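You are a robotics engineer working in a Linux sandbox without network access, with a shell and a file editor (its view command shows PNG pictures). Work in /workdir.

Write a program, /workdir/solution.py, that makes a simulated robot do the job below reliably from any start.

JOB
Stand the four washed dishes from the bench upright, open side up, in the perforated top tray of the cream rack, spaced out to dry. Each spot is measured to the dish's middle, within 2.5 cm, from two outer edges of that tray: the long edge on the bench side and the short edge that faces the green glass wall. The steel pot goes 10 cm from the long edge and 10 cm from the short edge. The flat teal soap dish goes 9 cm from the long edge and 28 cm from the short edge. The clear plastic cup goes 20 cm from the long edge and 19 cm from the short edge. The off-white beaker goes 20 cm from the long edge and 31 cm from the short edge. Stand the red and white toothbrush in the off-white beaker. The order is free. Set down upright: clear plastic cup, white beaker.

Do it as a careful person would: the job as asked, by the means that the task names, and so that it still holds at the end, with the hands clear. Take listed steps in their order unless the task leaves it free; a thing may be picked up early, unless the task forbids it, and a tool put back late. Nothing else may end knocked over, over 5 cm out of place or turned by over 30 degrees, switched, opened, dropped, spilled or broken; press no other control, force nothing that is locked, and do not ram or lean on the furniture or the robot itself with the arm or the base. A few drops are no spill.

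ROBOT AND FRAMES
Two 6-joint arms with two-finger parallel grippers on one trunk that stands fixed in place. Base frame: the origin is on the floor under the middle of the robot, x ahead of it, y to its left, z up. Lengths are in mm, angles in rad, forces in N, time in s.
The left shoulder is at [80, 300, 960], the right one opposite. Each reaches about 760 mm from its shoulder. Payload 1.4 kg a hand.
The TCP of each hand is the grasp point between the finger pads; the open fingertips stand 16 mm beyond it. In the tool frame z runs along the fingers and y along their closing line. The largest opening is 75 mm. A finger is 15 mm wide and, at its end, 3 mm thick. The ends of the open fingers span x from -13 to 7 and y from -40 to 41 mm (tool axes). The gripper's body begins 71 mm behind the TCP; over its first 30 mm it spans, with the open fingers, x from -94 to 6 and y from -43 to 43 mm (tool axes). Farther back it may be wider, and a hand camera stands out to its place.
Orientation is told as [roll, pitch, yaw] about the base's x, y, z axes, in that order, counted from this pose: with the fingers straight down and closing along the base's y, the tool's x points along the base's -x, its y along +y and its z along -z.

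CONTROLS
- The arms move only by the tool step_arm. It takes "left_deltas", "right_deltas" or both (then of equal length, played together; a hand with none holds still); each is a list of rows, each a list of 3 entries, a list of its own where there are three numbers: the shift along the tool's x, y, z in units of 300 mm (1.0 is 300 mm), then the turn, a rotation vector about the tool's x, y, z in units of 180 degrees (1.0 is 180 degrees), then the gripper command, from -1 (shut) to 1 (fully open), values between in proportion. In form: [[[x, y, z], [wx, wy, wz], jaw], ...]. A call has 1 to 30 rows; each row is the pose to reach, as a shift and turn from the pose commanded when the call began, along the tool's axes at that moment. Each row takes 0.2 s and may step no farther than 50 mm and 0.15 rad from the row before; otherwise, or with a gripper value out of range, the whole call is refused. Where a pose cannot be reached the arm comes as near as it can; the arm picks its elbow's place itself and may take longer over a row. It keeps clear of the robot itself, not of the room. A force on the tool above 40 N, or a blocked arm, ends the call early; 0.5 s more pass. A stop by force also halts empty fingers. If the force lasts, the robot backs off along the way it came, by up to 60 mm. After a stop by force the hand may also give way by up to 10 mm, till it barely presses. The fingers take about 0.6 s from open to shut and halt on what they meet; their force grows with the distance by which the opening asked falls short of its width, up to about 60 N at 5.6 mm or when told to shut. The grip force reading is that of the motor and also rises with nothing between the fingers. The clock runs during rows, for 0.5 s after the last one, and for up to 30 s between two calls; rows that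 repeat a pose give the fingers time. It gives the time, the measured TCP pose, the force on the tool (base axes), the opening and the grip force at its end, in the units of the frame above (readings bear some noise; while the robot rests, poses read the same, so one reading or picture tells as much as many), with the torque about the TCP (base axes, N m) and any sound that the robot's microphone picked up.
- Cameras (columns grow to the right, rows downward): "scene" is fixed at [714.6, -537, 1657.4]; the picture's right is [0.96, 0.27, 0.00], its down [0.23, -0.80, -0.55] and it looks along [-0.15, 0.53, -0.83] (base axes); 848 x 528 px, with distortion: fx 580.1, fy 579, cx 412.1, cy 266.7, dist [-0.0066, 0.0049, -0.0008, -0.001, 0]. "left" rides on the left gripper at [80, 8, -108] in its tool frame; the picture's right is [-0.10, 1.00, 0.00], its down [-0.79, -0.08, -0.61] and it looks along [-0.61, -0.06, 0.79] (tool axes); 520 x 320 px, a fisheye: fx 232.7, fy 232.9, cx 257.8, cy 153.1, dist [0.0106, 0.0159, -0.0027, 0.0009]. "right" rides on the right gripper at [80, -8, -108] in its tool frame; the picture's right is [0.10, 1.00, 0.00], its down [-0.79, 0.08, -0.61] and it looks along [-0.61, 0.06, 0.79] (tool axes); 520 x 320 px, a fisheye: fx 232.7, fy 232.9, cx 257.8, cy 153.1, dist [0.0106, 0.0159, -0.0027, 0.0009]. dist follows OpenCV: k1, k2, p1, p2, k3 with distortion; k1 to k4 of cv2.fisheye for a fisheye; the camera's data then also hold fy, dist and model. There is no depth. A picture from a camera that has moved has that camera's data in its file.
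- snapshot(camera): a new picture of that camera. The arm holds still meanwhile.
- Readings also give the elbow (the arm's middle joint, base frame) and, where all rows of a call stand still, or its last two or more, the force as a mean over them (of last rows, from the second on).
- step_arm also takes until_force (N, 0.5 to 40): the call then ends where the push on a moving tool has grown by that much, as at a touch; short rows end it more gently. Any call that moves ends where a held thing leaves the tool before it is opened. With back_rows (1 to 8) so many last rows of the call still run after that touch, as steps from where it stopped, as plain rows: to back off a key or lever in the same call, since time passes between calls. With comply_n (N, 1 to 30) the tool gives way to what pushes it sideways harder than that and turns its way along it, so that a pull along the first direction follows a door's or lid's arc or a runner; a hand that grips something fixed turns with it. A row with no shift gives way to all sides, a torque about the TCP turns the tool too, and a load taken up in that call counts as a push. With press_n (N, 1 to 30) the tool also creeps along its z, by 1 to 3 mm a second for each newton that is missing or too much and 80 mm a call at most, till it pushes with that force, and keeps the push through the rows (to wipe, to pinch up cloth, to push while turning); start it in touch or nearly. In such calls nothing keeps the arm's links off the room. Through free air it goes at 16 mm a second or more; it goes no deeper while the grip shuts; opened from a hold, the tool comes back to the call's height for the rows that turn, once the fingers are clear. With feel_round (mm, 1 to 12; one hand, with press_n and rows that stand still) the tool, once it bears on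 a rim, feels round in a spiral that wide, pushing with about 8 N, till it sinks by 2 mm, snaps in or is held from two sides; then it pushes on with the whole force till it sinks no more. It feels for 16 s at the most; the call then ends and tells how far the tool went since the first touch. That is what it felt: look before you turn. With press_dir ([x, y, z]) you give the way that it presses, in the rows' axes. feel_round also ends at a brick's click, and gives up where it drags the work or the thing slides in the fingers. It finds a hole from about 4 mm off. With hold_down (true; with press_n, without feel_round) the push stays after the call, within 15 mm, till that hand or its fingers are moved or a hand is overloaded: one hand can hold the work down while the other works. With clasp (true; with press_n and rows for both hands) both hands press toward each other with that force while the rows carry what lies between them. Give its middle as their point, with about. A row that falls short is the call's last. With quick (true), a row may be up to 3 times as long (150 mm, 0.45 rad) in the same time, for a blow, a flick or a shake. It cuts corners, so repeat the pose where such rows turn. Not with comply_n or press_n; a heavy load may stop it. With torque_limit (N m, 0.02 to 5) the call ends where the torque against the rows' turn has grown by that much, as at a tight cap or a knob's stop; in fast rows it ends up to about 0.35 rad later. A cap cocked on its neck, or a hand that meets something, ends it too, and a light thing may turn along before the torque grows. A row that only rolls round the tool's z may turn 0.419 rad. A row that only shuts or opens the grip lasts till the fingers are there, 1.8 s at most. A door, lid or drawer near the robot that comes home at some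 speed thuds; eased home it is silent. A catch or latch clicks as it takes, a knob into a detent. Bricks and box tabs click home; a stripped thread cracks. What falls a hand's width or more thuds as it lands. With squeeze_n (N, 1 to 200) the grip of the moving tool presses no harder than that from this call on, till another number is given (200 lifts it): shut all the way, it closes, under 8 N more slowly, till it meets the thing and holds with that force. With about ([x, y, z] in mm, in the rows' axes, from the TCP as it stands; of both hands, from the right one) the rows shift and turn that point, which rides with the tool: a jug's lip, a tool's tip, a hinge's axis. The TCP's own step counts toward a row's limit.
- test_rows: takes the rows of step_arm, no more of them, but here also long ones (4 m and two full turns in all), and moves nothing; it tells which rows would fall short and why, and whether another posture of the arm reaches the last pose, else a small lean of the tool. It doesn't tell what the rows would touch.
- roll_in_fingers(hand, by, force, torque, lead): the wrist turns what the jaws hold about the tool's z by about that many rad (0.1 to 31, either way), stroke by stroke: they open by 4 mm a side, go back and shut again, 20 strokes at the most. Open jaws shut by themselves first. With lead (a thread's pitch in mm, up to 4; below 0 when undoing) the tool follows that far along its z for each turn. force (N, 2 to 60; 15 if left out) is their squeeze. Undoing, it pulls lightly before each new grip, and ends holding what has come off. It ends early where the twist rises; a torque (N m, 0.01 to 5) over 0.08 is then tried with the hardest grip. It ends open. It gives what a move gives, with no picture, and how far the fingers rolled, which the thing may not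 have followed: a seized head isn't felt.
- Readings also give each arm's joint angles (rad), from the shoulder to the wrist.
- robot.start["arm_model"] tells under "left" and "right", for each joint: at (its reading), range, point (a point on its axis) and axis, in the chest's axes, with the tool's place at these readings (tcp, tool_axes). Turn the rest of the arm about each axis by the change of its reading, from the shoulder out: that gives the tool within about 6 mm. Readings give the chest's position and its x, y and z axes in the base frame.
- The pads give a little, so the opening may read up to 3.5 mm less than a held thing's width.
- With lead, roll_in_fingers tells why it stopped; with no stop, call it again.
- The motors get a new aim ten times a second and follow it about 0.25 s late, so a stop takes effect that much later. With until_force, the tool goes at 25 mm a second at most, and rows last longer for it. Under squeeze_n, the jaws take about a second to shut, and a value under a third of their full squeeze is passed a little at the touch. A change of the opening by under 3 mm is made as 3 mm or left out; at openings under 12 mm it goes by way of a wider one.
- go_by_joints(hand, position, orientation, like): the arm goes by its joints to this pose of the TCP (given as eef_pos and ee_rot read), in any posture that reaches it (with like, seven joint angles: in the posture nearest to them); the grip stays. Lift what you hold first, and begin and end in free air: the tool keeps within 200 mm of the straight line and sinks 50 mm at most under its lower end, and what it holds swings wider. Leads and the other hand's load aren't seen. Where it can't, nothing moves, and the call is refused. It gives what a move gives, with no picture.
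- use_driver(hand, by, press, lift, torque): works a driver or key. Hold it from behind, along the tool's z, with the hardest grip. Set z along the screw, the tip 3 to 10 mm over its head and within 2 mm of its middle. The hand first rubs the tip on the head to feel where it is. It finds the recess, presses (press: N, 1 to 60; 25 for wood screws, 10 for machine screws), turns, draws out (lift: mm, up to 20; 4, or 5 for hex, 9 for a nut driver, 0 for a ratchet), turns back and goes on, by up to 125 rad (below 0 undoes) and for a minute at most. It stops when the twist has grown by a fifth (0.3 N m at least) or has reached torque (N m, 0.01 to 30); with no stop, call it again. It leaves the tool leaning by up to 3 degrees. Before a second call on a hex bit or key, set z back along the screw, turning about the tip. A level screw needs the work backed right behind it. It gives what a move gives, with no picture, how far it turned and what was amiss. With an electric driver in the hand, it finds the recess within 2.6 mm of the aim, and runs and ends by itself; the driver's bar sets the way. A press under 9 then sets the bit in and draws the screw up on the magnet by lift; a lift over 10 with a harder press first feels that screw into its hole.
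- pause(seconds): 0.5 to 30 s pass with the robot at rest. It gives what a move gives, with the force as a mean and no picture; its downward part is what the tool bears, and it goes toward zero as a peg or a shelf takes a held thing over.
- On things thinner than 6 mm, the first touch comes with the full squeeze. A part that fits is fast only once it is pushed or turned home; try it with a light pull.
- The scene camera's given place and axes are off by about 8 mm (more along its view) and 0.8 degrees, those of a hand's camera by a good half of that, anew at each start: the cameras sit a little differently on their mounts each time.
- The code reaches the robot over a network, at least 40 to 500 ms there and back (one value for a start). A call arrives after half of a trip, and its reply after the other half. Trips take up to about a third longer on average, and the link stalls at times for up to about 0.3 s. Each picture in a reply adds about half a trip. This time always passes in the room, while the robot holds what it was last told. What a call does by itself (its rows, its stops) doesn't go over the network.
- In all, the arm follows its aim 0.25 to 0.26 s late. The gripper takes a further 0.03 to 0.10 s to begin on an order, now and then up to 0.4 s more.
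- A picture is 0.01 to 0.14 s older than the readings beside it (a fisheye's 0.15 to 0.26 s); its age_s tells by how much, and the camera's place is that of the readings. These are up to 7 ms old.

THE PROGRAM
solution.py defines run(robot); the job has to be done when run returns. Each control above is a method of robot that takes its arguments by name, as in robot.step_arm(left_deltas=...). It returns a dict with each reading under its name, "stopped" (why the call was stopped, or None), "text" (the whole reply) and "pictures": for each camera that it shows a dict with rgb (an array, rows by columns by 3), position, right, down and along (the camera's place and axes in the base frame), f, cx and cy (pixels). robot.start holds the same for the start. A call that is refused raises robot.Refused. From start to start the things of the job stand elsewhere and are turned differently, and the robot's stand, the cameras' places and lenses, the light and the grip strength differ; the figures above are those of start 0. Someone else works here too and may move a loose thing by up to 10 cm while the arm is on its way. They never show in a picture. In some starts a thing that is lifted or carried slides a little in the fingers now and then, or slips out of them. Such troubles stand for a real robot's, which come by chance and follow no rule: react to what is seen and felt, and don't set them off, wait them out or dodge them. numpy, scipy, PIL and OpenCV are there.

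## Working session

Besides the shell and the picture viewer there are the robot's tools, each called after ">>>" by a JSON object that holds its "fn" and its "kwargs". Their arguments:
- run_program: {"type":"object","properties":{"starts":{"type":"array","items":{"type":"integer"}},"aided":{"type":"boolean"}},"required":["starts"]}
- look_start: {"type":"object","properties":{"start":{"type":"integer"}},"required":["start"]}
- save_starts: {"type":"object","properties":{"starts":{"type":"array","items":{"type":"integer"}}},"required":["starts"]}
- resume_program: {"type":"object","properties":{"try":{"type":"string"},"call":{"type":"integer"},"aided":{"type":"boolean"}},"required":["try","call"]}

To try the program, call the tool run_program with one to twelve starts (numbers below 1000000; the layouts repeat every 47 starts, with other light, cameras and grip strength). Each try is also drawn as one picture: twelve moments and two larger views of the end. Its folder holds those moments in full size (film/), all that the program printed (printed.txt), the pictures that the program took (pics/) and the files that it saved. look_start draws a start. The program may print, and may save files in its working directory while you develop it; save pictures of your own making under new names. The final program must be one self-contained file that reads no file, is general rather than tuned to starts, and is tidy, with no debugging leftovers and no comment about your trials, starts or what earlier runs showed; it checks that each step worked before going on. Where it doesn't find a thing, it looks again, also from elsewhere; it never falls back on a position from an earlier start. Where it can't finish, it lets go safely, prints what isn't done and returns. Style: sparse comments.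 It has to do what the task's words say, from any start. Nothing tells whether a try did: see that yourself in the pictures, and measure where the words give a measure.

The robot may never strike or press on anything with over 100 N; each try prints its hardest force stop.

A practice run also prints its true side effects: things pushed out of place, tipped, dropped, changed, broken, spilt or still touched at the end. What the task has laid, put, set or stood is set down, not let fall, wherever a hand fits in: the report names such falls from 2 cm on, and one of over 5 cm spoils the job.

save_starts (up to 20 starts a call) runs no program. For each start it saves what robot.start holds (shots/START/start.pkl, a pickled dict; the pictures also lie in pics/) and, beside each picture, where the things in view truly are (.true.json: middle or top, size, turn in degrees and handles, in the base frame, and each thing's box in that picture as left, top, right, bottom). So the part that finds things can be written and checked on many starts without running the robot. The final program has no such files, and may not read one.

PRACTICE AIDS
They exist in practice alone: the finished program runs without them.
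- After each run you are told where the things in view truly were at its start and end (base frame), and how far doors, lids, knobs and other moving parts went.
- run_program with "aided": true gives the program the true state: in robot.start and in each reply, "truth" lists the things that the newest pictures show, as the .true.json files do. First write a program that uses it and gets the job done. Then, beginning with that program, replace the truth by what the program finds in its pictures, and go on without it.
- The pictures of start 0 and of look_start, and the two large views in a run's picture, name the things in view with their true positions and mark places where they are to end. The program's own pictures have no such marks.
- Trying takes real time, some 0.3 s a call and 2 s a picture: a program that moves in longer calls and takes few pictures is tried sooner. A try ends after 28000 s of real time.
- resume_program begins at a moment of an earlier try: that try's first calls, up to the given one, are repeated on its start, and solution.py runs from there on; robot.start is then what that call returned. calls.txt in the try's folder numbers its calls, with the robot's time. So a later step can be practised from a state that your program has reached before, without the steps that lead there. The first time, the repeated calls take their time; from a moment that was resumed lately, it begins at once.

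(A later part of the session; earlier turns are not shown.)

```bash
cd /workdir && cat src/a_geometry.py src/b_camera.py src/c_things.py src/d_finding.py
```

```text
"""Stand the washed dishes in the rack's top tray and the toothbrush in the beaker.

The holes in the tray serve as a calibration target for the cameras and both arms. The things are found
by fitting their outlines to the pictures, and each grasp is chosen so that the hand is clear both where
it takes the thing and where it sets it down. Lengths are in mm; poses are 4x4 matrices in the base frame.
"""
import collections
import contextlib
import copy
import functools
import itertools

import cv2
import numpy as np
from scipy import ndimage
from scipy.optimize import least_squares
from scipy.spatial.transform import Rotation

X, Y, Z = range(3)
BENCH_Z, TRAY_Z, RIM_Z = 800.0, 820.0, 851.0
TRAY_HALF = np.array([133.0, 190.0])
BENCH_EDGE = 162.0
HOLE_PITCH = 10.5
HOLES = np.array([(i, j) for i in range(-9, 10) for j in range(-14, 15) if (i + j) % 2 == 0])


# ---------------------------------------------------------------- poses

def shift(*xyz):
    offset = np.stack(np.broadcast_arrays(*xyz), -1) if len(xyz) == 3 else np.asarray(xyz[0], float)
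    pose = np.tile(np.eye(4), offset.shape[:-1] + (1, 1))
    pose[..., :3, 3] = offset
    return pose


def turn(axis, angle):
    angle = np.asarray(angle, float)
    i, j = (axis + 1) % 3, (axis + 2) % 3
    pose = np.tile(np.eye(4), angle.shape + (1, 1))
    pose[..., i, i] = pose[..., j, j] = np.cos(angle)
    pose[..., j, i] = np.sin(angle)
    pose[..., i, j] = -np.sin(angle)
    return pose


def twist(vector):
    """The pose of a shift (first three entries) and a rotation vector (last three)."""
    pose = shift(vector[..., :3])
    pose[..., :3, :3] = Rotation.from_rotvec(vector[..., 3:]).as_matrix()
    return pose


def untwist(pose):
    return np.concatenate([pose[..., :3, 3], Rotation.from_matrix(pose[..., :3, :3]).as_rotvec()], -1)


def inverse(pose):
    back = np.tile(np.eye(4), pose.shape[:-2] + (1, 1))
    back[..., :3, :3] = np.swapaxes(pose[..., :3, :3], -1, -2)
    back[..., :3, 3] = -(back[..., :3, :3] @ pose[..., :3, 3:])[..., 0]
    return back


def apply(pose, points):
    return points @ np.swapaxes(pose[..., :3, :3], -1, -2) + pose[..., None, :3, 3]


def origin(pose):
    return pose[..., :3, 3]


def heading(pose):
    return np.arctan2(pose[..., 1, 0], pose[..., 0, 0])


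def norm(vectors):
    return np.sqrt((vectors * vectors).sum(-1))


def ramp(value, low, high):
    return np.clip((value - low) / (high - low), 0, 1)


def grid(*axes):
    return np.stack(np.meshgrid(*axes, indexing="ij"), -1).reshape(-1, len(axes)).astype(float)


# ---------------------------------------------------------------- arm model

UPPER_ARM, FOREARM, FOREARM_BEND = 264.0, np.hypot(245, 60), np.arctan2(60, 245)
FINGERS_DOWN = np.diag([-1.0, 1.0, -1.0, 1.0])
WRIST_TO_TOOL = turn(Y, np.pi / 2) @ shift(44, 0, 166.3)
JOINT_LOW = np.array([-2.3, -1.45, 0.42, -1.46, -1.44, -1.98])
JOINT_HIGH = np.array([2.3, 1.95, 2.95, 1.46, 1.44, 1.98])
OPEN = 75.0
TIP = 16.5


def link_frames(side, q):
    """Shoulder, elbow, forearm's end, wrist and tool for joints (swing, shoulder, elbow, pitch, yaw, roll)."""
    shoulder = shift(60, 300 * side, 960) @ turn(Z, q[..., 0]) @ shift(20, 0, 0) @ turn(Y, q[..., 1])
    elbow = shoulder @ shift(0, 0, UPPER_ARM) @ turn(Y, q[..., 2] - np.pi / 2)
    end = elbow @ shift(245, 0, 60) @ turn(Y, q[..., 3])
    wrist = end @ shift(74, 0, 0) @ turn(Z, q[..., 4]) @ turn(X, q[..., 5])
    return shoulder, elbow, end, wrist, wrist @ WRIST_TO_TOOL


def forward(side, q):
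    return link_frames(side, q)[-1]


def solve_joints(side, tool):
    """Joints for a tool pose; out of reach the elbow comes out nearly straight, which is past its limit."""
    wrist = tool @ inverse(WRIST_TO_TOOL)
    x, y, z = np.moveaxis(origin(wrist) - [60, 300 * side, 960], -1, 0)
    swing = np.arctan2(y, x)
    axes = turn(Z, -swing) @ wrist
    pitch = np.arctan2(-axes[..., 2, 0], axes[..., 0, 0])
    out, up = np.hypot(x, y) - 20 - 74 * np.cos(pitch), z + 74 * np.sin(pitch)
    bend = np.arccos(np.clip((out ** 2 + up ** 2 - UPPER_ARM ** 2 - FOREARM ** 2) / (2 * UPPER_ARM * FOREARM), -1, 0.993))
    shoulder = np.arctan2(out, up) - np.arctan2(FOREARM * np.sin(bend), UPPER_ARM + FOREARM * np.cos(bend))
    elbow = bend + FOREARM_BEND
    return np.stack([swing, shoulder, elbow, pitch - shoulder - elbow + np.pi / 2,
                     np.arcsin(np.clip(axes[..., 1, 0], -1, 1)), np.arctan2(-axes[..., 1, 2], axes[..., 1, 1])], -1)


def finger_balls():
    """Balls (x, y, z, radius) that fill one wedge-shaped finger, y counted from its pad."""
    balls = []
    for z in (15, 12, 8, 3, -3, -10, -18, -27, -37, -48):
        radius = np.interp(z, [-50, -10, TIP], [13.5, 3.0, 1.5])
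        pad = np.interp(z, [-55, -10], [3, 0])
        back = np.interp(z, [-48, -42, TIP], [-94, -63, -7])
        count = int((7 - back) / max(2.2 * radius, 6)) + 1
        balls += [(x, pad + radius, z, radius) for x in np.linspace(7 - radius, back + radius, count)]
    return np.array(balls)


FINGER = finger_balls()
PALM = np.array([(x, y, -74, 14) for x in (-81, -56, -32, -8) for y in (-32, 0, 32)]
                + [(-44, 0, -102, 30), (-44, 0, -135, 30), (-44, 0, -166, 34), (-82, 0, -95, 18)], float)


def hand_balls(side, gap, camera=True):
    finger = FINGER + [0, gap / 2, 0, 0]
    stalk = [(x, 5 * side, -122, 7) for x in (0, 16, 32, 48, 64)] + [(84, 8 * side, -121, 17)]
    return np.vstack([finger, finger * [1, -1, 1, 1], PALM] + ([stalk] if camera else []))


LINK_BALLS = [np.array(balls, float) for balls in (
    [(0, 0, z, 42) for z in (0, 55, 110, 165, 220, 264)],
    [(x, 0, min(x, 60), 38) for x in (45, 95, 145, 195)],
    [(0, 0, 0, 42), (74, 0, 55, 42)])]


def placed(pose, balls):
    radii = np.broadcast_to(balls[:, 3:], pose.shape[:-2] + (len(balls), 1))
    return np.concatenate([apply(pose, balls[:, :3]), radii], -1)


def arm_balls(side, q, gap, upper_arm=False):
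    frames = link_frames(side, q)
    parts = [placed(frame, balls) for frame, balls in zip(frames, LINK_BALLS)][0 if upper_arm else 1:]
    return np.concatenate(parts + [placed(frames[-1], hand_balls(side, gap))], -2)


# ---------------------------------------------------------------- pictures

WALLS = np.vstack([grid(np.linspace(-132, 132, 34), [-189, 189], np.arange(-9, 27, 7), [5]),
                   grid([-132, 132], np.linspace(-189, 189, 48), np.arange(-9, 27, 7), [5])])


class View:
    """A picture with its camera. Channels: log brightness, warmth and greenness."""

    def __init__(self, picture):
        self.pose = shift(picture["position"])
        axes = np.array([picture["right"], picture["down"], picture["along"]], float).T
        self.pose[:3, :3] = Rotation.from_matrix(axes).as_matrix()
        self.focal = np.array([picture["f"], picture.get("fy", picture["f"])])
        self.centre = np.array([picture["cx"], picture["cy"]])
        self.dist = np.array(picture["dist"], float)
        self.fisheye = picture["model"] == "fisheye"
        red, green, blue = np.moveaxis(np.log(picture["rgb"].astype(np.float32) + 12), -1, 0)
        self.channels = np.dstack([(red + green + blue) / 3, red - blue, green - (red + blue) / 2])
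        self.edge_maps, self.changed = {}, 1
        self.clear = np.zeros(red.shape, np.uint8)
        self.clear[2:-2, 2:-2] = 1
        if self.fisheye:
            rows, columns = np.indices(red.shape)
            self.clear[np.hypot(columns - self.centre[0], rows - self.centre[1]) > 1.08 * self.focal[0]] = 0

    def at(self, pose):
        view = copy.copy(self)
        view.pose = pose
        return view

    def project(self, points):
        local = (points - origin(self.pose)) @ self.pose[:3, :3]
        x, y, z = np.moveaxis(local, -1, 0)
        if self.fisheye:
            off_axis = np.hypot(x, y) + 1e-9
            angle = np.minimum(np.arctan2(off_axis, z), 1.6)
            scale = angle * np.polyval([*self.dist[::-1], 1], angle * angle) / off_axis
            return np.stack([x * scale, y * scale], -1) * self.focal + self.centre
        k1, k2, p1, p2, k3 = self.dist
        x, y = (np.clip(value / np.maximum(z, 1), -1.5, 1.5) for value in (x, y))
        r2 = x * x + y * y
        scale = np.polyval([k3, k2, k1, 1], r2)
        return np.stack([x * scale + 2 * p1 * x * y + p2 * (r2 + 2 * x * x),
                         y * scale + 2 * p2 * x * y + p1 * (r2 + 2 * y * y)], -1) * self.focal + self.centre

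    def sample(self, image, pixels):
        flat = pixels.reshape(-1, pixels.shape[-2], 2).astype(np.float32)
        values = cv2.remap(image, flat, None, cv2.INTER_LINEAR)
        return values.reshape(pixels.shape[:-1] + image.shape[2:])

    def edges(self, blur, shading):
        """Gradients across and down the picture, scaled so that every clear edge peaks near one."""
        if (blur, shading) not in self.edge_maps:
            smooth = cv2.GaussianBlur(self.channels, (0, 0), blur) * np.float32([shading, 2.5, 2])
            across, down = (cv2.Sobel(smooth, -1, *order, scale=1 / 8) for order in ((1, 0), (0, 1)))
            window = np.ones((2 * round(2 * blur) + 1,) * 2, np.uint8)
            scale = cv2.dilate(np.sqrt((across ** 2 + down ** 2).sum(-1)), window)[..., None] + 0.022 / blur
            self.edge_maps[blur, shading] = across / scale, down / scale
        return self.edge_maps[blur, shading]

    def red(self):
        """How far each pixel is red; at the edge of something red it passes one half."""
        _, warm, green = np.moveaxis(cv2.GaussianBlur(self.channels, (0, 0), 0.7) - np.median(self.channels, (0, 1)), -1, 0)
        red = np.minimum(warm, -green)
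        return ramp(red / np.maximum(cv2.dilate(red, np.ones((5, 5), np.uint8)), 0.16), 0.25, 0.65)

    def compare(self, earlier):
        """Mark where the picture differs from an earlier one of the same camera."""
        change = cv2.GaussianBlur(self.channels - earlier.channels, (0, 0), 1.0)
        change = norm((change - np.median(change, (0, 1))) * np.float32([1, 2.5, 2]))
        self.changed = np.maximum(ramp(cv2.dilate(change, np.ones((3, 3), np.uint8)), 0.06, 0.12), 1 - earlier.clear)

    def sees(self, points):
        return self.sample(self.clear, self.project(points)) > 0

    def hide(self, balls, margin=2.0):
        """Leave out the part of the picture that these balls cover."""
        self.clear = self.clear.copy()
        local = apply(inverse(self.pose), balls[:, :3])
        size = self.focal[0] * (1.25 * balls[:, 3] + margin) / (norm(local) if self.fisheye else local[:, Z])
        for pixel, radius, depth in zip(self.project(balls[:, :3]), size, local[:, Z]):
            if depth > 20:
                cv2.circle(self.clear, tuple(np.round(pixel).astype(int).tolist()), int(radius + 1), 0, -1)
        return self

    def hide_thing(self, thing, pose):
        self.clear = self.clear.copy()
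        outline = cv2.convexHull(self.project(apply(pose, thing.balls[:, :3])).round().astype(np.int32))
        cv2.fillConvexPoly(self.clear, outline, 0)
        cv2.polylines(self.clear, [outline], True, 0, 7)
        return self

    def facing(self, target, tray, things):
        """A copy without the tray's walls and the things that stand in front of this point."""
        view, eye = self.at(self.pose), origin(self.pose)
        walls = placed(tray, WALLS)
        view.hide(walls[norm(walls[:, :3] - eye) < norm(target - eye) - 10], 0.5)
        for thing, pose in things.items():
            if norm(apply(pose, thing.anchor[None])[0] - eye) < norm(target - eye):
                view.hide_thing(thing, pose)
        return view


# ---------------------------------------------------------------- the tray as a calibration target

def dark_spots(view, tray, reach):
    """Centres, in the plane of the tray's floor, of the round dark spots within reach of its middle."""
    steps = np.arange(-reach, reach + 1.0)
    pixels = view.project(apply(tray, grid(steps, steps, [0]))).reshape(len(steps), len(steps), 2)
    plane = view.sample(view.channels[..., 0] - 0.3 * view.channels[..., 1], pixels)
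    fine = cv2.GaussianBlur(plane, (0, 0), 2.3)
    depth = cv2.GaussianBlur(plane, (0, 0), 5) - fine
    xx, yy, xy = (cv2.Sobel(fine, -1, *order) for order in ((0, 2), (2, 0), (1, 1)))
    is_round = np.hypot(xx - yy, 2 * xy) < 0.55 * (xx + yy)
    peaks = (depth == ndimage.maximum_filter(depth, 9)) & (depth > 0.015) & is_round
    i, j = np.nonzero((peaks & (view.sample(view.clear, pixels) > 0))[1:-1, 1:-1]) + np.ones((2, 1), int)

    def vertex(before, after):
        return (before - after) / (2 * (before + after - 2 * depth[i, j]) - 1e-9)

    return np.stack([steps[i] + vertex(depth[i - 1, j], depth[i + 1, j]),
                     steps[j] + vertex(depth[i, j - 1], depth[i, j + 1]), 0 * i], -1)


def nearest_holes(spots):
    diagonal = np.round(spots[:, :2] @ [[1, 1], [1, -1]] / (2 * HOLE_PITCH))
    holes = diagonal @ [[1, 1], [1, -1]]
    return holes, norm(spots[:, :2] - holes * HOLE_PITCH)


def on_floor(holes):
    return np.c_[holes * HOLE_PITCH, np.zeros(len(holes))]


def register(view, tray):
    """The camera's pose in the tray's frame and the number of holes that speak for it, or None."""
    spots = dark_spots(view, tray, 235)
    if len(spots) < 40:
        return None
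    apart = norm(spots[:, None] - spots)
    in_lattice = (abs(apart - 1.41 * HOLE_PITCH) < 2.8).sum(1) >= 4
    seed = np.argmax((apart[:, in_lattice] < 45).sum(1) * in_lattice - 0.04 * norm(spots))
    given = view.at(inverse(tray) @ view.pose)
    pixels, rays = given.project(spots), spots - origin(given.pose)
    start = shift(on_floor(nearest_holes(spots)[0])[seed] - spots[seed]) @ given.pose
    rays = rays @ start[:3, :3]

    def pairs(change):
        pose = start @ twist(change)
        down = rays @ pose[:3, :3].T
        return nearest_holes(origin(pose) - down * (pose[Z, 3] / down[:, Z:]))

    spread = np.array([8, 8, 12, 0.015, 0.015, 0.015]) * (4 if view.fisheye else 1)
    change = np.zeros(6)
    for radius in (25, 35, 50, 70, 100, 150, 500, 500):
        holes, miss = pairs(change)
        used = (apart[seed] < radius) & (miss < (4 if radius < 60 else 2.5))
        if used.sum() < 4:
            return None
        change = least_squares(
            lambda c: np.r_[2 * (view.at(start @ twist(c)).project(on_floor(holes[used])) - pixels[used]).ravel(),
                            c / spread], change, loss="soft_l1", x_scale=spread).x
    holes, miss = pairs(change)
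    found = {tuple(hole) for hole in holes[miss < 2].astype(int)}

    def support(step):
        """The lattice repeats, so its outermost rows have to tell which hole is which."""
        pose = shift(*step * HOLE_PITCH, 0) @ start @ twist(change)
        floor = on_floor(HOLES)
        at_rim = floor + (origin(pose) - floor) * (RIM_Z - TRAY_Z) / pose[Z, 3]
        visible = view.at(pose).sees(floor) & (abs(at_rim[:, :2]) < TRAY_HALF - 8).all(1)
        hit = np.array([tuple(hole) in found for hole in HOLES - step])
< truncated lines 341-419 >
...[Z] < 0
        points = [(rim - into * facing[:, None, None] * self.lip * outward)[facing | into], foot[facing | under]]
        directions = [along[facing | into], along[facing | under]]
        grazing = self.foot + eye[Z] * np.tan(self.flare)
        if norm(eye[:2]) > 1.05 * abs(grazing):
            for sign in (-1, 1):
                angle = np.arctan2(eye[Y], eye[X]) + sign * np.arccos(grazing / norm(eye[:2]))
                z = np.linspace(0.1, 0.92, 3 * RUN) * self.height
                side = np.stack([self.radius(z) * np.cos(angle), self.radius(z) * np.sin(angle), z], -1)
                points.append(side.reshape(-1, RUN, 3))
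                directions.append(np.gradient(side, axis=0).reshape(-1, RUN, 3))
        return np.vstack(points), np.vstack(directions)

    def distance(self, points, hollow=False):
        beside = norm(np.maximum(abs(points[..., :2]) - self.core, 0)) - self.radius(points[..., Z])
        if hollow:
            beside = np.where(points[..., Z] > 3, abs(beside + self.lip / 2) - self.lip / 2, beside)
        above = abs(points[..., Z] - self.height / 2) - self.height / 2
        return np.hypot(np.maximum(beside, 0), np.maximum(above, 0)) + np.minimum(np.maximum(beside, above), 0)


def rod(start, end, radius):
    x, angle = grid([start, end], np.radians(np.arange(0, 360, 30))).T
    return np.stack([x, radius * np.cos(angle), radius * np.sin(angle)], -1)


class Brush:
    """The toothbrush lying along x, head at -x; its origin is under its middle."""

    name, is_round, height, size, shading, squeeze = "toothbrush", False, 10.0, 88.0, 0.4, 25
    axis_z = 4.7
    anchor = np.array([14.5, 0, axis_z])
    head = grid(np.linspace(-83, -63, 6), [2], [axis_z])
    body = np.vstack([grid(np.linspace(0, 29, 8), [0], [axis_z]), head])
    balls = np.c_[grid(np.linspace(-82, 83, 16), [0], [axis_z]), np.full(16, axis_z)]
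    rests, tipped = turn(Z, np.radians(np.arange(0, 360, 4))) @ shift(-anchor[X], 0, 0), []

    corners = np.vstack([grid([-87.5, -57.5], [-1.2, 2.2], [-4.5, 4.5]), grid([-86.5, -58.5], [-1.2, 2.2], [-5.5, 5.5]),
                         grid([-86.5, -58.5], [-2.2], [-4.5, 4.5]), grid([-85, -60], [12], [-4.7, 4.7])])
    heads = apply(shift(0, 0, axis_z) @ turn(X, np.radians([0, 90, 180, 270])), corners)
    neck, band = rod(-57, -3, 3) + [0, 0, axis_z], rod(-3, 32, 5) + [0, 0, axis_z]

    @staticmethod
    def tint(light, warm, green):
        return ramp(warm, 0.03, 0.15) * ramp(-green, 0.04, 0.14)

    def outline(self, eye):
        across = np.array([0, self.axis_z - eye[Z], eye[Y]])
        across /= norm(across)
        points, directions = [], []
        for start, end, aside, radius in ((-84, -62, 4, 7), (-55, -8, 0, 3), (0, 13, 0, 4.7), (17, 30, 0, 4.7), (38, 82, 0, 4.5)):
            for sign in (-1, 1):
                points.append(grid(np.linspace(start, end, RUN), [aside], [self.axis_z]) + sign * radius * across)
                directions.append(np.tile([1.0, 0, 0], (RUN, 1)))
        for x in (-87, -59, -3, 32, 87):
            points.append([x, 0, self.axis_z] + np.linspace(-2.5, 2.5, RUN)[:, None] * across)
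            directions.append(np.tile(across, (RUN, 1)))
        return np.array(points), np.array(directions)

    def distance(self, points, hollow=False):
        return norm(np.maximum(abs(points - [0, 0, self.axis_z]) - [82, 0, 0], 0)) - 6


class Clutter:
    """Stands for whatever may be on the bench or in the tray without having been seen."""

    size = 50.0

    def distance(self, points):
        return points[..., Z] - 2 * self.size


class Fingers:
    """The open fingers as the hand's own camera sees them, in the tool's frame."""

    shading = 1.0
    corners = np.array([(-55, 3.7, -34.5), (-34, 1.9, -12), (-7, 0.7, TIP), (7, 0.3, TIP), (7, 2.2, TIP),
                        (7, 7.3, -13.5), (7, 18.8, -40.5), (7, 22.6, -50.5)]) + [0, OPEN / 2, 0]

    def outline(self, eye):
        points = self.corners[:-1, None] + np.linspace(0.15, 0.85, RUN)[:, None] * np.diff(self.corners, axis=0)[:, None]
        points = np.vstack([points, points * [1, -1, 1]])
        directions = np.gradient(points, axis=1)
        return points, directions / norm(directions)[..., None]


def dark_steel(light, warm, green):
    return ramp(-light, 0.25, 0.55) * ramp(warm, -0.03, 0.01) * ramp(-warm, -0.28, -0.18) * ramp(-green, -0.08, -0.04)


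def teal(light, warm, green):
    return ramp(-warm, 0.1, 0.18) * ramp(green, 0.02, 0.05) * ramp(warm, -0.55, -0.42)


def faint_blue(light, warm, green):
    return ramp(-warm, 0.015, 0.045) * ramp(warm, -0.18, -0.12)


def off_white(light, warm, green):
    return ramp(warm, 0.03, 0.08) * ramp(-warm, -0.35, -0.25) * ramp(green, -0.02, 0.01)


POT = Tub("steel pot", 51.5, 68, 64, 1.5, (100, 100), dark_steel, squeeze=50, tinted=(0.92, 0.97))
DISH = Tub("soap dish", 17, 30, 24, 5, (90, 280), teal, squeeze=25, core=(12.7, 31.8))
CUP = Tub("clear cup", 70.5, 30.5, 22.3, 0.5, (200, 190), faint_blue, squeeze=7)
BEAKER = Tub("beaker", 84.5, 29, 26.3, 1.5, (200, 310), off_white, squeeze=15)
BRUSH = Brush()
THINGS = (DISH, CUP, BEAKER, BRUSH, POT)
UNSEEN = {Clutter(): shift(0, 0, BENCH_Z)}


# ---------------------------------------------------------------- finding things

COARSE, FINE = 2.0, 0.9
Fit = collections.namedtuple("Fit", "pose quality seen evidence")
BENCH_CELLS = shift(grid(np.arange(BENCH_EDGE, 540, 4), np.arange(-450, 560, 4), [BENCH_Z - TRAY_Z]))
TRAY_CELLS = shift(grid(np.arange(-120, 121, 4), np.arange(-176, 177, 4), [0]))


def edge_fit(view, thing, trials, blur):
    """For trial poses near the first: the summed support of the outline's runs, and how many are in view."""
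    pose = trials[0]
    points, directions = thing.outline(origin(inverse(pose) @ view.pose))
    flat = points.reshape(-1, 3)
    along = view.project(apply(pose, flat + 0.3 * directions.reshape(-1, 3))) - view.project(apply(pose, flat))
    along = (along / (norm(along)[:, None] + 1e-9)).astype(np.float32)
    pixels = view.project(apply(trials, flat))
    across, down = (view.sample(image, pixels) for image in view.edges(blur, thing.shading))
    runs = (len(trials), -1, RUN, 3)
    normal = norm((across * along[:, 1:] - down * along[:, :1]).reshape(runs).mean(2))
    tangent = norm((across * along[:, :1] + down * along[:, 1:]).reshape(runs)).mean(2)
    seen = view.sample(view.clear, pixels).reshape(runs[:3]).min(2)
    return (np.maximum(normal - 0.5 * tangent, 0) * seen).sum(1), seen.sum(1)


def silhouette(view, corners, trials):
    """For trial poses near the first: pixels all round a convex part."""
    hull = corners[cv2.convexHull(view.project(apply(trials[0], corners)).astype(np.float32), returnPoints=False)[:, 0]]
    points = hull[:, None] + np.arange(3)[:, None] / 3 * (np.roll(hull, -1, 0) - hull)[:, None]
    return view.project(apply(trials, points.reshape(-1, 3))).astype(np.float32)


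def area_sum(view, image, rings):
    """The image summed inside each ring of pixels."""
    centres = rings.mean(1, keepdims=True)
    spokes, chords = rings - centres, np.roll(rings, -1, 1) - np.roll(rings, 1, 1)
    areas = np.maximum(spokes[..., :1] * chords[..., 1:] - spokes[..., 1:] * chords[..., :1], 0) / 4
    means = sum(view.sample(image, centres + ((step + 0.5) / 8) ** 0.5 * spokes) for step in range(8)) / 8
    return (means * areas).sum(1)


def red_fit(view, brush, trials, _):
    """Like edge_fit, but by what is red, less what is not, within the toothbrush's head (any way up) and band."""
    seen = np.maximum(view.red, view.clear)
    maps = np.dstack([2 * view.red - seen, seen]).astype(np.float32)
    heads = np.array([area_sum(view, maps, silhouette(view, head, trials)) for head in brush.heads])
    best = heads[..., 0].argmax(0)
    for part in (brush.heads[best[0]], brush.neck):
        cv2.fillConvexPoly(maps, silhouette(view, part, trials[:1])[0].round().astype(np.int32), 0)
    sums = heads[best, np.arange(len(trials))] + area_sum(view, maps, silhouette(view, brush.band, trials))
    return sums.T / (60 if view.fisheye else 25)


def tint_map(view, thing, cells):
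    """How far each pixel has the thing's colour, judged against the colour of the ground at these cells."""
    smooth = cv2.GaussianBlur(view.channels, (0, 0), 1.0)
    pixels = view.project(origin(cells))[view.sees(origin(cells))]
    ground = np.median(view.sample(smooth, pixels), 0) if len(pixels) > 200 else np.median(smooth, (0, 1))
    return thing.tint(*np.moveaxis(smooth - ground, -1, 0)).astype(np.float32)


def tint_fit(view, tint, points, trials):
    pixels = view.project(apply(trials, points))
    seen = view.sample(view.clear, pixels)
    return (view.sample(tint, pixels) * seen).sum(1) / (0.2 * seen.sum(1) + 0.8 * len(points))


def fit(views, thing, pose, spread, tint=None, pivot=None, firmness=0.25):
    """The pose near the given one whose outline fits best. Spread: shifts and turns about the pivot frame.

    Quality is the outline's mean support (0 to 1), seen the number of its runs in view.
    """
    spread = np.asarray(spread, float)
    free = np.flatnonzero(spread)
    if pivot is None:
        pivot = shift(apply(pose, thing.anchor[None])[0])
    inner = inverse(pivot) @ pose
    match = red_fit if thing is BRUSH and tint is None else edge_fit

    def poses(samples):
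        changes = np.zeros((len(samples), 6))
        changes[:, free] = samples * spread[free]
        return pivot @ twist(changes) @ inner

    def support(trials, blur):
        total, seen = sum(np.array(match(view, thing, trials, blur)) for view in views)
        return (total + 0.3) / (seen + 2), seen, total - 0.15 * seen

    random = np.random.default_rng(0)
    samples = np.vstack([np.zeros(len(free)), random.normal(size=(600 * len(free), len(free)))])
    for step in range(5 + 2 * len(free)):
        trials = poses(samples)
        merit = support(trials, COARSE if step < 1 + len(free) // 2 else FINE)[2] - firmness * (samples ** 2).sum(1)
        if tint is not None:
            merit += 6 * tint_fit(views[0], tint, thing.body, trials)
        elite = samples[np.argsort(-merit)[:10 * len(free)]]
        a, b, c = elite[(random.random((3, 70 * len(free))) ** 2 * len(elite)).astype(int)]
        samples = np.vstack([elite, a + 0.5 * (b - c) * random.random((len(a), 1))
                             + 0.2 * 0.7 ** step * random.normal(size=a.shape)])
    final = poses(samples[:1])
    return Fit(final[0], *(value[0] for value in support(final, FINE)))


def upright(pose):
    return pose[Z, Z] > 0.9


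def on_ground(thing, pose, spread, rise=0):
    """The spread for fitting a thing that rests on something level."""
    return spread, spread, rise, 0, 0, 0 if thing.is_round and upright(pose) else spread / 70


def rate(view, thing, tint, guess):
    """Merit and pose of the best fit near a guess, judged by outline and colour."""
    found = fit([view], thing, guess, on_ground(thing, guess, 3), tint)
    return found.quality * np.sqrt(tint_fit(view, tint, thing.body, found.pose[None])[0]), found.pose


def search(view, thing, tint, cells, rests):
    """The best few of what rate gives for the thing in these resting poses, anywhere on these cells."""
    probes = thing.anchor[None] if thing is BRUSH else thing.body
    colour = tint_fit(view, tint, probes - thing.anchor * [1, 1, 0], cells)
    cells = cells[colour > (0.4 if thing is DISH else 0.18)]
    tiles = np.floor(origin(cells)[:, :2] / 60) @ [1, 100]
    rough = []
    for tile, rest in itertools.product(np.unique(tiles), rests):
        trials = cells[tiles == tile] @ rest
        trials = np.roll(trials, len(trials) // 2, 0)
        total, seen = edge_fit(view, thing, trials, COARSE)
        merit = (total + 0.3) / (seen + 4) * np.sqrt(tint_fit(view, tint, thing.body, trials))
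        rough.append((merit.max(), trials[merit.argmax()]))
    results = []
    for _, guess in sorted(rough, key=lambda result: -result[0]):
        if len(results) < 3 and all(norm(origin(guess) - origin(pose)) > 12 for _, pose in results):
            results.append(rate(view, thing, tint, guess))
    return results


def over_tray(pose, tray):
    return (abs(origin(inverse(tray) @ pose)[:2]) < TRAY_HALF).all()


def settled(thing, pose, tray):
    """The pose, moved up or down till the thing rests on the bench or the tray."""
    lowest = (apply(pose, thing.balls[:, :3])[:, Z] - thing.balls[:, 3]).min()
    return shift(0, 0, (TRAY_Z if over_tray(pose, tray) else BENCH_Z) - lowest) @ pose


def end_for_end(tub, pose, tray):
    """The pose of a tub that lies in the same place, but with its mouth the other way."""
    middle = shift(apply(pose, tub.anchor[None])[0])
    return settled(tub, middle @ turn(Z, np.pi) @ inverse(middle) @ pose, tray)


def ground_tint(view, thing, tray, in_tray):
    """The thing's colour map for the bench, or for the tray, which was empty at first."""
    tint = tint_map(view, thing, tray @ BENCH_CELLS)
    return np.maximum(tint, tint_map(view, thing, tray @ TRAY_CELLS)) * view.changed if in_tray else tint


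def sightings(view, thing, tray, tipped):
    """Merits and poses for the thing on the bench or in the tray, if asked also on its side."""
    results = []
    for cells in (BENCH_CELLS, TRAY_CELLS):
        tint = ground_tint(view, thing, tray, cells is TRAY_CELLS)
        results += search(view, thing, tint, tray @ cells, thing.rests)
        if tipped and len(thing.tipped):
            paled = tint if view.fisheye else np.maximum(tint, 0.7 * view.changed) * view.changed
            results += [(0.9 * merit, pose) for merit, pose in search(view, thing, paled, tray @ cells, thing.tipped)]
    return results


def brush_in(beaker, yaw, lean, spin):
    """The toothbrush with its handle's end on the beaker's bottom."""
    return (beaker @ turn(Z, yaw) @ shift(-42 * np.tan(lean), 0, 5) @ turn(Y, np.pi / 2 + lean) @ turn(X, spin)
            @ shift(-87, 0, -BRUSH.axis_z))


def standing_brush(view, tint, beaker):
    """Merit and pose of the toothbrush leaning in the beaker, found by its red head."""
    trials = brush_in(beaker, *grid(np.radians(np.arange(0, 360, 4)), np.radians([20, 23, 26, 28]), [0]).T)
    merit = tint_fit(view, tint, BRUSH.head, trials) + 0.2 * tint_fit(view, tint, BRUSH.body, trials)
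    return 0.6 * merit.max(), trials[merit.argmax()]


def unchanged(before, after, points):
    """The share of the earlier picture's edges round these points that are still there; 1 if they are hidden."""
    region = np.zeros_like(before.clear)
    cv2.fillConvexPoly(region, cv2.convexHull(before.project(points).round().astype(np.int32)), 1)
    region = (cv2.dilate(region, np.ones((5, 5), np.uint8)) & before.clear & after.clear) > 0
    old, new = (np.stack(view.edges(1.4, 0.4))[:, region] for view in (before, after))
    weight = (old ** 2).sum((0, 2))
    return ((weight * (old * new).sum((0, 2))).sum() + 2) / ((weight ** 2).sum() + 2)
```

```bash
cd /workdir && cat src/e_arm.py src/f_room.py src/g_grasps.py src/h_calibration.py
```

```text
# ---------------------------------------------------------------- moving an arm

class Setback(Exception):
    """A step did not work out; the job goes on from a fresh look."""


class Moved(Setback):
    """A thing is no longer where it was."""


HOME = np.array([0, 0.466, 1.628, 1.045, 0, 0])
PADS = np.array([[-5.0, -40, -12], [-5, 40, -12]])
FRICTION = np.radians([0.14, 0.2, 0.25, 0.22, 0.2, 0.2])
FRICTION_PER_TORQUE = np.radians([0, 0.05, 0.03, 0.05, 0, 0])


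def gravity_torques(side, q):
    frames = link_frames(side, q)
    out = np.stack([np.cos(q[..., 0]), np.sin(q[..., 0]), 0 * q[..., 0]], -1)
    shoulder, elbow, end, _, hand = ((origin(frame) * out).sum(-1) / 100
                                     for frame in frames[:-1] + (frames[-1] @ shift(-40, 0, -110),))
    return np.stack([0 * hand, 1.2 * elbow + 0.9 * end + hand - 3.1 * shoulder, 0.9 * end + hand - 1.9 * elbow,
                     hand - end, 0 * hand, 0 * hand], -1)


def joint_errors(side, q, errors):
    """Six offsets, and three joints that flex under gravity."""
    return errors[:6] + np.r_[0, errors[6:9], 0, 0] * gravity_torques(side, q)


def readings(side, q, errors):
    """What the joints read at these true angles.

    The readings leave out the shift that the errors give the tool at home, as far as 0.1 rad of any joint can do that.
    """
    at_home = origin(forward(side, HOME + joint_errors(side, HOME, errors)) - forward(side, HOME)) + errors[15:]
    tool = forward(side, q)
    amends = solve_joints(side, shift(at_home) @ tool) - solve_joints(side, tool)
    return q - joint_errors(side, q, errors) + amends * 0.1 / np.maximum(abs(amends).max(-1, keepdims=True), 0.1)


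class Arm:
    """One arm, moved in true joint angles. Its commands lead the aim by the joints' friction and by their sag."""

    def __init__(self, robot, name, side):
        self.robot, self.name, self.side = robot, name, side
        self.reading = robot.start
        self.errors = self.usual_errors = np.r_[[0] * 6, 0.0004, 0.00115, 0.00115, [0] * 6, 2.9, -1.8 * side, 0]
        view = View(robot.start["pictures"][name])
        self.given_mount = inverse(self.read_pose()) @ view.pose
        fingers = fit([view.at(self.given_mount)], Fingers(), np.eye(4), (3, 3, 6, 0.006, 0.006, 0.006),
                      pivot=self.given_mount, firmness=0.08).pose
        self.pads_in_view = apply(inverse(self.given_mount) @ fingers, PADS)
        self.opening, self.load = OPEN, None
        self.lead, self.sag = np.zeros(6), np.zeros(6)
        self.command = self.read_aim = solve_joints(side, self.read_pose())

    def read_pose(self):
        pose = shift(self.reading[self.name + "_eef_pos"])
        pose[:3, :3] = Rotation.from_euler("xyz", self.reading[self.name + "_ee_rot"]).as_matrix()
        return pose @ FINGERS_DOWN

    def true_joints(self, read):
        true = read
        for _ in range(6):
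            true = true + read - self.read_joints(true)
        return true

    def read_joints(self, true):
        return readings(self.side, true, self.errors)

    @property
    def aim(self):
        return self.true_joints(self.read_aim)

    @property
    def joints(self):
        return self.true_joints(solve_joints(self.side, self.read_pose()))

    @property
    def tool(self):
        return forward(self.side, self.joints)

    @property
    def miss(self):
        return origin(self.tool) - origin(forward(self.side, self.aim))

    @property
    def mount(self):
        return self.given_mount @ twist(self.errors[9:15])

    @property
    def gap(self):
        return self.reading[self.name + "_finger_gap"]

    def margin(self, q):
        """The angle left to the nearest joint limit."""
        read = self.read_joints(q)
        return np.minimum(np.minimum(read - JOINT_LOW, JOINT_HIGH - read).min(-1), (q - JOINT_LOW)[..., 2])

    def friction(self):
        return FRICTION + FRICTION_PER_TORQUE * abs(gravity_torques(self.side, self.read_aim))

    def joint_miss(self):
        """The turn of the joints that makes up for the miss, damped for when the arm is nearly straight."""
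        back, weights = inverse(self.tool), np.repeat([1, 200], 3)
        slopes = untwist(back @ forward(self.side, self.joints + 1e-3 * np.eye(6))) * weights / 1e-3
        wanted = untwist(back @ forward(self.side, self.aim)) * weights
        return np.linalg.solve(slopes @ slopes.T + 45 ** 2 * np.eye(6), slopes @ wanted)

    def look(self):
        view = View(self.robot.snapshot(camera=self.name)["pictures"][self.name])
        view.joints = solve_joints(self.side, view.pose @ inverse(self.given_mount))
        view.tool = forward(self.side, self.true_joints(view.joints))
        view.pose = view.tool @ self.mount
        return view.hide(placed(view.tool, hand_balls(self.side, self.gap, camera=False)), 0.5)

    def send(self, commands, openings, **options):
        for first in range(0, len(commands), 30):
            part = commands[first:first + 30]
            steps = untwist(inverse(forward(self.side, self.command)) @ forward(self.side, part))
            rows = [[(step[:3] / 300).tolist(), (step[3:] / np.pi).tolist(), float(2 * opening / OPEN - 1)]
                    for step, opening in zip(steps, openings[first:])]
            try:
                self.reading = self.robot.step_arm(**{self.name + "_deltas": rows}, **options)
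            except self.robot.Refused as refusal:
                self.stay()
                raise Setback(f"a move of the {self.name} arm was refused: {refusal}")
            self.command = part[-1]
            expected = forward(self.side, self.command - self.lead - self.sag)
            if self.reading["stopped"] or norm(origin(self.read_pose()) - origin(expected)) > 40:
                self.stay()
                self.command = self.read_aim
                if "left the tool" in (self.reading["stopped"] or ""):
                    self.load = None
                raise Setback(f"the {self.name} arm was stopped: {self.reading['stopped'] or 'it fell short'}")

    def stay(self):
        """Take the place where the tool has got to as the aim."""
        self.read_aim = solve_joints(self.side, self.read_pose())

    def follow(self, path, pace=36.0, correct=True):
        """Go through these joint angles by at most pace mm a row, making up for the last miss unless in touch."""
        if correct:
            if self.miss[Z] > 13:
                self.stay()
                raise Setback(f"the {self.name} arm is held up by something")
            error = self.joint_miss()
            lead = np.clip(self.lead + error, -self.friction(), self.friction())
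            self.lead, self.sag = lead, np.clip(self.sag + self.lead + error - lead, -0.06, 0.06)
        commands = [self.command]
        for aim in np.clip(self.read_joints(np.array(path)), JOINT_LOW - 0.04, JOINT_HIGH + 0.04):
            change, self.read_aim = aim - self.read_aim, aim
            self.lead = np.clip(self.lead + 2 * change, -self.friction(), self.friction())
            commands.append(np.clip(aim + self.lead + self.sag, JOINT_LOW - 0.06, JOINT_HIGH + 0.06))
        poses = forward(self.side, np.array(commands))
        steps = untwist(inverse(poses[:-1]) @ poses[1:])
        effort = np.r_[0, np.cumsum(np.maximum(norm(steps[:, :3]), 280 * norm(steps[:, 3:])) / pace + 1e-6)]
        marks = np.linspace(0, effort[-1], int(effort[-1]) + 2)[1:]
        self.send(np.stack([np.interp(marks, effort, column) for column in np.transpose(commands)], -1),
                  np.full(len(marks), self.opening))

    def settle(self, tolerance=2.0):
        for _ in range(3):
            if norm(self.miss) > tolerance:
                self.follow([self.aim], 5)

    def glide(self, tool, pace=12.0, correct=True):
        """Move the tool to this pose on a straight line."""
        start = forward(self.side, self.aim)
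        path = solve_joints(self.side, start @ twist(np.linspace(0, 1, 9)[1:, None] * untwist(inverse(start) @ tool)))
        if self.margin(path).min() < -0.2 or norm(origin(forward(self.side, path[-1])) - origin(tool)) > 8:
            raise Setback(f"the {self.name} arm cannot reach that far")
        self.follow(path, pace, correct)

    def touch_down(self, tool, beyond):
        """Come down to this pose, and up to so much lower, until the tool is held up."""
        self.glide(shift(0, 0, 7) @ tool, 8)
        self.settle()
        for depth in np.arange(0, beyond + 0.1, 3.5):
            self.glide(shift(0, 0, -depth) @ tool, 4, correct=False)
            if self.miss[Z] > 3.5:
                break
        self.stay()
        self.follow([self.aim], correct=False)

    def grip(self, opening, rows=1, **options):
        self.opening = opening
        self.send(np.tile(self.command, (rows, 1)), np.linspace(min(self.gap, OPEN), opening, rows + 1)[1:], **options)


# ---------------------------------------------------------------- keeping clear

def box_distance(points, low, high):
    outside = np.maximum(low - points, points - high)
    return norm(np.maximum(outside, 0)) + np.minimum(outside.max(-1), 0)


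def clearance(balls, tray, things, sink=0.0):
    """The least room round each set of balls. Sink lowers bench and tray for fingertips and for what they hold."""
    room = np.full(balls.shape[:-1], 60.0)
    near = balls[..., Z] - balls[..., 3] < max([900] + [pose[Z, 3] + 2 * thing.size for thing, pose in things.items()]) + 60
    points, radius = balls[near][:, :3], balls[near][:, 3]
    local = apply(inverse(tray), points) + [0, 0, TRAY_Z]
    across, height = abs(local[:, :2]), local[:, Z]
    edge = (across - TRAY_HALF).max(1)
    fence = np.minimum(abs(edge) - 5, norm(across - (TRAY_HALF - 16)) - 15)
    floors = np.minimum(np.hypot(np.maximum(BENCH_EDGE - local[:, X], 0), np.maximum(height - BENCH_Z, 0))
                        + np.minimum(height - BENCH_Z, 0), np.maximum(edge, height - TRAY_Z))
    distances = [floors + sink * (radius < 10),
                 np.hypot(np.maximum(fence, 0), np.maximum(height - RIM_Z, 0)) + np.minimum(np.maximum(fence, height - RIM_Z), 0),
                 box_distance(points, [-60, -425, 0], [178, 425, 872])]
    distances += [thing.distance(apply(inverse(pose), points)) for thing, pose in things.items()]
    room[near] = np.min(distances, 0) - radius
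    return room.min(-1)


def route(arm, goal, tray, things):
    """A path in joint space that keeps clear. The load stays low and level, with room to slide in the fingers."""
    load, share = arm.load, np.linspace(0, 1, 25)
    margin = 22 if load and load[0].size < OPEN / 2 else 30
    line = arm.aim + share[:, None] * (goal - arm.aim)
    arcs = np.sin(np.pi * share[:, None] * [1, 2, 3])
    scale = np.array([0.5, 0.7, 0.8, 1.2, 1, 1]) / np.array([[1], [2], [3]])

    def room(q):
        balls = arm_balls(arm.side, q, max(arm.gap, arm.opening))
        if load:
            balls = np.concatenate([balls, placed(shift(0, 0, -15) @ forward(arm.side, q) @ load[1], load[0].balls)], -2)
        return clearance(balls, tray, things)

    ends = room(line[[0, -1]])
    wanted = np.minimum(margin, np.minimum(ends[0] + 120 * share, ends[1] + 120 * (1 - share)))
    limit = min(0, arm.margin(line[[0, -1]]).min())

    def cost(bends):
        q = line + arcs @ (bends * scale)
        total = (np.maximum(wanted - room(q), 0) ** 2).sum(1) / 40 + 30 * (bends ** 2).sum((1, 2))
        if load:
            carried = forward(arm.side, q) @ load[1]
            total += carried[..., Z, 3].mean(1) / 10 + 30 * (1 - carried[..., Z, Z]).mean(1) * (load[0] is not BRUSH)
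        return total + 500 * np.maximum(limit - arm.margin(q), 0).sum(1)

    random = np.random.default_rng(0)
    best = np.zeros((1, 3, 6))
    if load or (room(line) < wanted - 1e-6).any():
        for step in range(14):
            a, b, c = best[random.integers(len(best), size=(3, 50))]
            trials = np.vstack([best, a + 0.5 * (b - c) + 0.2 * 0.78 ** step * random.normal(size=a.shape)])
            best = trials[np.argsort(cost(trials))[:6]]
    path = line + arcs @ (best[0] * scale)
    if (room(path) < np.minimum(wanted - 12, 6)).any() or arm.margin(path).min() < limit - 0.03:
        raise Setback(f"there is no clear way for the {arm.name} arm")
    return path[1:]


# ---------------------------------------------------------------- choosing a grasp

BACK_OFF, LIFT, HOVER = 55.0, 32.0, 46.0

# Ways to take a thing. In its frame: the tool on arrival, and once the shutting fingers have lined the thing up.
# A grasp that is not firm only serves to bring the thing to where a firm one can take it.
Grasps = collections.namedtuple("Grasps", "arrival shut opening width cost firm", defaults=[True])
Plan = collections.namedtuple("Plan", "thing arm arrival held opening width firm")


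def leaning(tilt, depth):
    """The tool leaning toward -x, with the lowest corner of its fingertips this far below the origin."""
    return shift(-8 * np.sin(tilt), 0, TIP * np.cos(tilt) + 7 * abs(np.sin(tilt)) - depth) @ turn(Y, -tilt) @ FINGERS_DOWN


def brush_grasps(opening):
    along, tilt, askew, flip = grid([-78, -70, -50, -35, -15, 10], np.radians(np.arange(-50, 51, 2.5)),
                                    np.radians(np.arange(-30, 31, 10)), [0, np.pi]).T
    at = shift(along, 0, 0) @ turn(Z, flip)
    return Grasps(at @ turn(Z, askew) @ leaning(tilt, 0), at @ leaning(tilt, 0), opening, 6,
                  12 * askew ** 2 + abs(along + 35) / 20 + 2 * (along < -70) + (34 - opening) / 3)


def brush_hooks():
    """The shut fingertips on the toothbrush's neck, to pull it by its head. They lean sideways to reach far."""
    yaw, lean, rise, side = np.radians(grid(np.arange(-40, 41, 10), [30, 38, 46, 54], [0, 9, 18], [-90, 90])).T
    first, last = (shift(-52, 0, BRUSH.height + 4) @ turn(Z, yaw) @ turn(Y, -angle) @ turn(Z, side) @ leaning(0, 0)
                   for angle in (lean, lean - rise))
    return Grasps(first, last, 0, 0, 7 + 6 * yaw ** 2 + lean, False)


def outside_grasps(tub, shortfalls, firm, steepest=75):
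    yaw, tilt, depth, short = grid(np.radians(np.arange(0, 360, 10)), np.radians(np.arange(-steepest, steepest + 1, 5)),
                                   [31, 22, 13], shortfalls).T
    poses = backed_off(shift(0, 0, tub.height - depth) @ turn(Z, yaw) @ turn(Y, -tilt) @ FINGERS_DOWN, short)
    return Grasps(poses, poses, OPEN, 2 * tub.radius(tub.height - 10),
                  tilt ** 2 + (31 - depth) ** 2 / 110 + short ** 2 / 30, firm)


def rim_grasps(tub):
    index, tilt, askew, flip = grid(np.arange(36), np.radians(np.arange(-60, 61, 10)),
                                    np.radians(np.arange(0, 51, 10) if tub.height < tub.size else [0]), [0, np.pi]).T
    depth = min(tub.height - 6, 0.42 * tub.size)
    points, outward = (part[index.astype(int)] for part in
                       tub.ring(36, tub.radius(tub.height - depth / 2) - tub.lip / 2, tub.height - depth / 2))
    wall = shift(points) @ turn(Z, np.arctan2(outward[:, Y], outward[:, X]) - np.pi / 2) @ turn(X, -tub.flare)
    hand = turn(Z, flip) @ leaning(tilt, depth / 2)
    corner = (not tub.is_round) * abs(outward[:, X] * outward[:, Y])
    lever = norm(points[:, :2]) / 40 + abs(np.cross(points, outward)[:, Z]) / 10
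    return Grasps(wall @ turn(X, -askew) @ hand, wall @ hand, 20 + depth, tub.lip,
                  1.5 * tilt ** 2 + 10 * askew + 12 * corner + lever + 3 * (tub.size < OPEN / 2))


def grasps(thing, pose):
    if thing is BRUSH:
        return [brush_grasps(34), brush_grasps(20), brush_hooks()]
    if thing.size > OPEN / 2:
        return [rim_grasps(thing)]
    loose = outside_grasps(thing, [16, 20, 24], False) if upright(pose) else outside_grasps(thing, [1], False, 135)
    return [outside_grasps(thing, [1, 6, 12], True), rim_grasps(thing), loose]


def goal_pose(thing, tray):
    return tray @ shift(TRAY_HALF[X] - thing.spot[0], thing.spot[1] - TRAY_HALF[Y], 0)


def destinations(thing, tray, things):
    """Poses in which the thing may be let go, the poses just before them, and their costs."""
    yaws = np.radians(np.arange(0, 360, 10))
    if thing is not BRUSH:
        poses = goal_pose(thing, tray) @ turn(Z, yaws)
        return poses, shift(0, 0, HOVER) @ poses, 0 * yaws
    yaw, lean, spin = grid(yaws[::3], np.radians([7, 16]), yaws[::2]).T
    poses = brush_in(things[BEAKER], yaw, lean, spin)
    tips = apply(poses, np.array([[87, 0, BRUSH.axis_z]]))[:, 0]
    return poses, shift(origin(things[BEAKER]) + [0, 0, BEAKER.height + 34] - tips) @ poses, 6 * lean


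def stopovers(thing, pose, tool, tray):
    """Destinations for a thing that is to be taken anew: nearer to the hand, or turned if it lies on its side."""
    if upright(pose):
        way, distances = tool[:3, Z] * [-1, -1, 0], np.array([65, 50, 35, 20])
        poses, costs = shift(np.outer(distances, way / (norm(way) + 0.01))) @ pose, 17 - distances / 5
    else:
        x, y, yaw = grid([245, 270, 295], np.arange(-150, 301, 30), np.radians([-130, -110, 110, 130])).T
        lying = turn(Z, -np.arctan2(pose[Y, Z], pose[X, Z])) @ shift(-apply(pose, thing.anchor[None])[0]) @ pose
        poses = tray @ shift(x, y, 0) @ turn(Z, yaw) @ lying
        poses[:, Z, 3] = BENCH_Z + thing.foot
        costs = 8 + norm(origin(poses) - origin(pose)) / 60
    on_bench = origin(inverse(tray) @ poses)[:, X] > BENCH_EDGE + 35
    return poses, shift(0, 0, LIFT) @ poses, np.where(on_bench | over_tray(pose, tray), costs, np.inf)


def hand_cost(arm, tools, gap, tray, things, extra=None):
    """For each row of tool poses: a cost that grows as joints near their limits and the hand nears things."""
    q = solve_joints(arm.side, tools)
    margin = arm.margin(q).min(1)
    cost = np.where(margin > 0.02, np.maximum(0.25 - margin, 0) * 12, np.inf)
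    for part in np.array_split(np.flatnonzero(margin > 0.02), 1 + len(q) // 400):
        room = clearance(arm_balls(arm.side, q[part], gap), tray, things, sink=30).min(1, initial=60)
        if extra:
            room = np.minimum(room, extra(part))
        cost[part] += np.where(room > 3, np.maximum(22 - room, 0) ** 2 / 40, np.inf)
    return cost


def backed_off(tool, distance):
    return tool @ shift(0, 0, -np.asarray(distance, float))


def retreat(thing):
    """How far the hand backs off after letting go: the toothbrush needs room to settle in the beaker."""
    return 2 * BACK_OFF if thing is BRUSH else BACK_OFF


def pick_costs(arm, thing, pose, arrival, opening, tray, others):
    tools = backed_off((pose @ arrival)[:, None], [0, 15, 35, BACK_OFF])

    def round_thing(part):
        balls = placed(inverse(pose) @ tools[part], hand_balls(arm.side, opening))
        return 3 * (thing.distance(balls[..., :3], hollow=True) - balls[..., 3]).min((1, 2))

    return hand_cost(arm, tools, opening, tray, others, round_thing)


def best_place(plan, held, tray, things):
    """The cheapest destination for a thing that sits in the hand like this: its cost and its two poses."""
    thing, grip = plan.thing, inverse(held)
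    others = beside = bystanders(things, thing)
    ends, overs, costs = (destinations(thing, tray, others) if plan.firm
                          else stopovers(thing, things[thing], things[thing] @ grip, tray))
    final = ends @ grip
    tools = np.stack([final, overs @ grip, backed_off(final, 25), backed_off(final, retreat(thing))], 1)
    if thing is BRUSH and plan.firm:
        costs = costs + 2.5 + 9 * (ends[:, :2, X] * final[:, :2, Z]).sum(1)
        beside = {other: pose for other, pose in others.items() if other is not BEAKER}

    def round_load(part):
        return 10 + clearance(placed(ends[part], thing.balls), tray, beside, sink=40)

    costs = costs + hand_cost(plan.arm, tools, plan.opening, tray, others, round_load)
    return costs.min(), ends[costs.argmin()], overs[costs.argmin()]


def stands(brush):
    return brush is not None and brush[Z, X] < -0.7


def bystanders(things, thing):
    """What stays where it is while this thing is carried."""
    riders = (BEAKER, BRUSH) if thing is BEAKER and stands(things.get(BRUSH)) else (thing,)
    return {other: pose for other, pose in things.items() if other not in riders}


def choose_grasp(arms, thing, tray, things, failed):
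    """The cheapest plan for taking the thing to its place, or None. Grasps like the failed ones cost more."""
    others = {other: pose for other, pose in things.items() if other is not thing}
    best, bound = None, np.inf
    for ways, arm in itertools.product(grasps(thing, things[thing]), arms):
        costs = ways.cost + pick_costs(arm, thing, things[thing], ways.arrival, ways.opening, tray, others)
        for plan in failed:
            if plan.thing is thing and plan.arm is arm:
                costs = costs + 4 * (norm(untwist(plan.held @ ways.shut) / np.repeat([12, 0.3], 3)) < 1)
        for i in np.argsort(costs)[:60]:
            if costs[i] >= bound:
                break
            plan = Plan(thing, arm, ways.arrival[i], inverse(ways.shut[i]), ways.opening, ways.width, ways.firm)
            cost = costs[i] + best_place(plan, plan.held, tray, things)[0]
            if cost < bound:
                best, bound = plan, cost
    return best


# ---------------------------------------------------------------- calibration

# An arm's errors: its joints' offsets, their flex, the twist of the camera on its mount, the tool's shift at home.
ERROR_SPREAD = np.r_[[0.008] * 3, 0.05, 0.04, 0.04, 0.0006, 0.0004, 0.0003, 3, 3, 6, [0.006] * 3, [1.5] * 3]


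def viewpoints(arm, target, tray, things):
    """Postures from which the hand's camera sees the target well, each as unlike the earlier ones as can be."""
    q = np.random.default_rng(1).uniform([-1.2, -0.7, 0.7, 0, -1, -1.7], [1.2, 1, 2.6, 1.35, 1, 1.7], (60000, 6))
    camera = forward(arm.side, q) @ arm.mount
    middle = origin(inverse(camera) @ target)
    reach = norm(middle)
    q = q[(middle @ [0, -0.3, 0.954] > 0.95 * reach) & (reach < 350) & (camera[:, Z, 3] - TRAY_Z > 0.66 * reach)]
    q = q[clearance(arm_balls(arm.side, q, OPEN), tray, things) > 35]
    apart = -norm(q - q.sum(0) / max(len(q), 1))
    for count in range(len(q)):
        chosen = q[apart.argmax()]
        yield chosen
        distance = norm((q - chosen) * [2, 2, 2, 1, 1, 0.6])
        apart = np.minimum(apart, distance) if count else distance


def adjust(arms, tray, sights):
    """Fit the arms' errors and the tray's pose to the cameras' poses over the tray; gives that pose."""
    spread = np.r_[15, 15, 0.02, ERROR_SPREAD, ERROR_SPREAD]
    usual = np.r_[0, 0, 0, arms[0].usual_errors, arms[1].usual_errors]

    def moved(values):
        return tray @ shift(values[0], values[1], 0) @ turn(Z, values[2])

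    def misfit(values):
        parts = [(values - usual) / spread]
        for arm, errors in zip(arms, values[3:].reshape(2, -1)):
            mount = arm.given_mount @ twist(errors[9:15])
            parts.append((apply(inverse(mount), PADS) - arm.pads_in_view).ravel() / 0.6)
            if sights[arm]:
                q, seen = map(np.array, zip(*sights[arm]))
                true = solve_joints(arm.side, moved(values) @ seen @ inverse(mount))
                read, expected = forward(arm.side, np.array([q, readings(arm.side, true, errors)])) @ mount
                parts.append((untwist(inverse(expected) @ read) / np.repeat([1.3, 0.0045], 3)).ravel())
        return np.concatenate(parts)

    values = least_squares(misfit, np.r_[0, 0, 0, arms[0].errors, arms[1].errors], loss="soft_l1", f_scale=2,
                           x_scale=spread, ftol=1e-4).x
    arms[0].errors, arms[1].errors = values[3:].reshape(2, -1)
    return moved(values)
```

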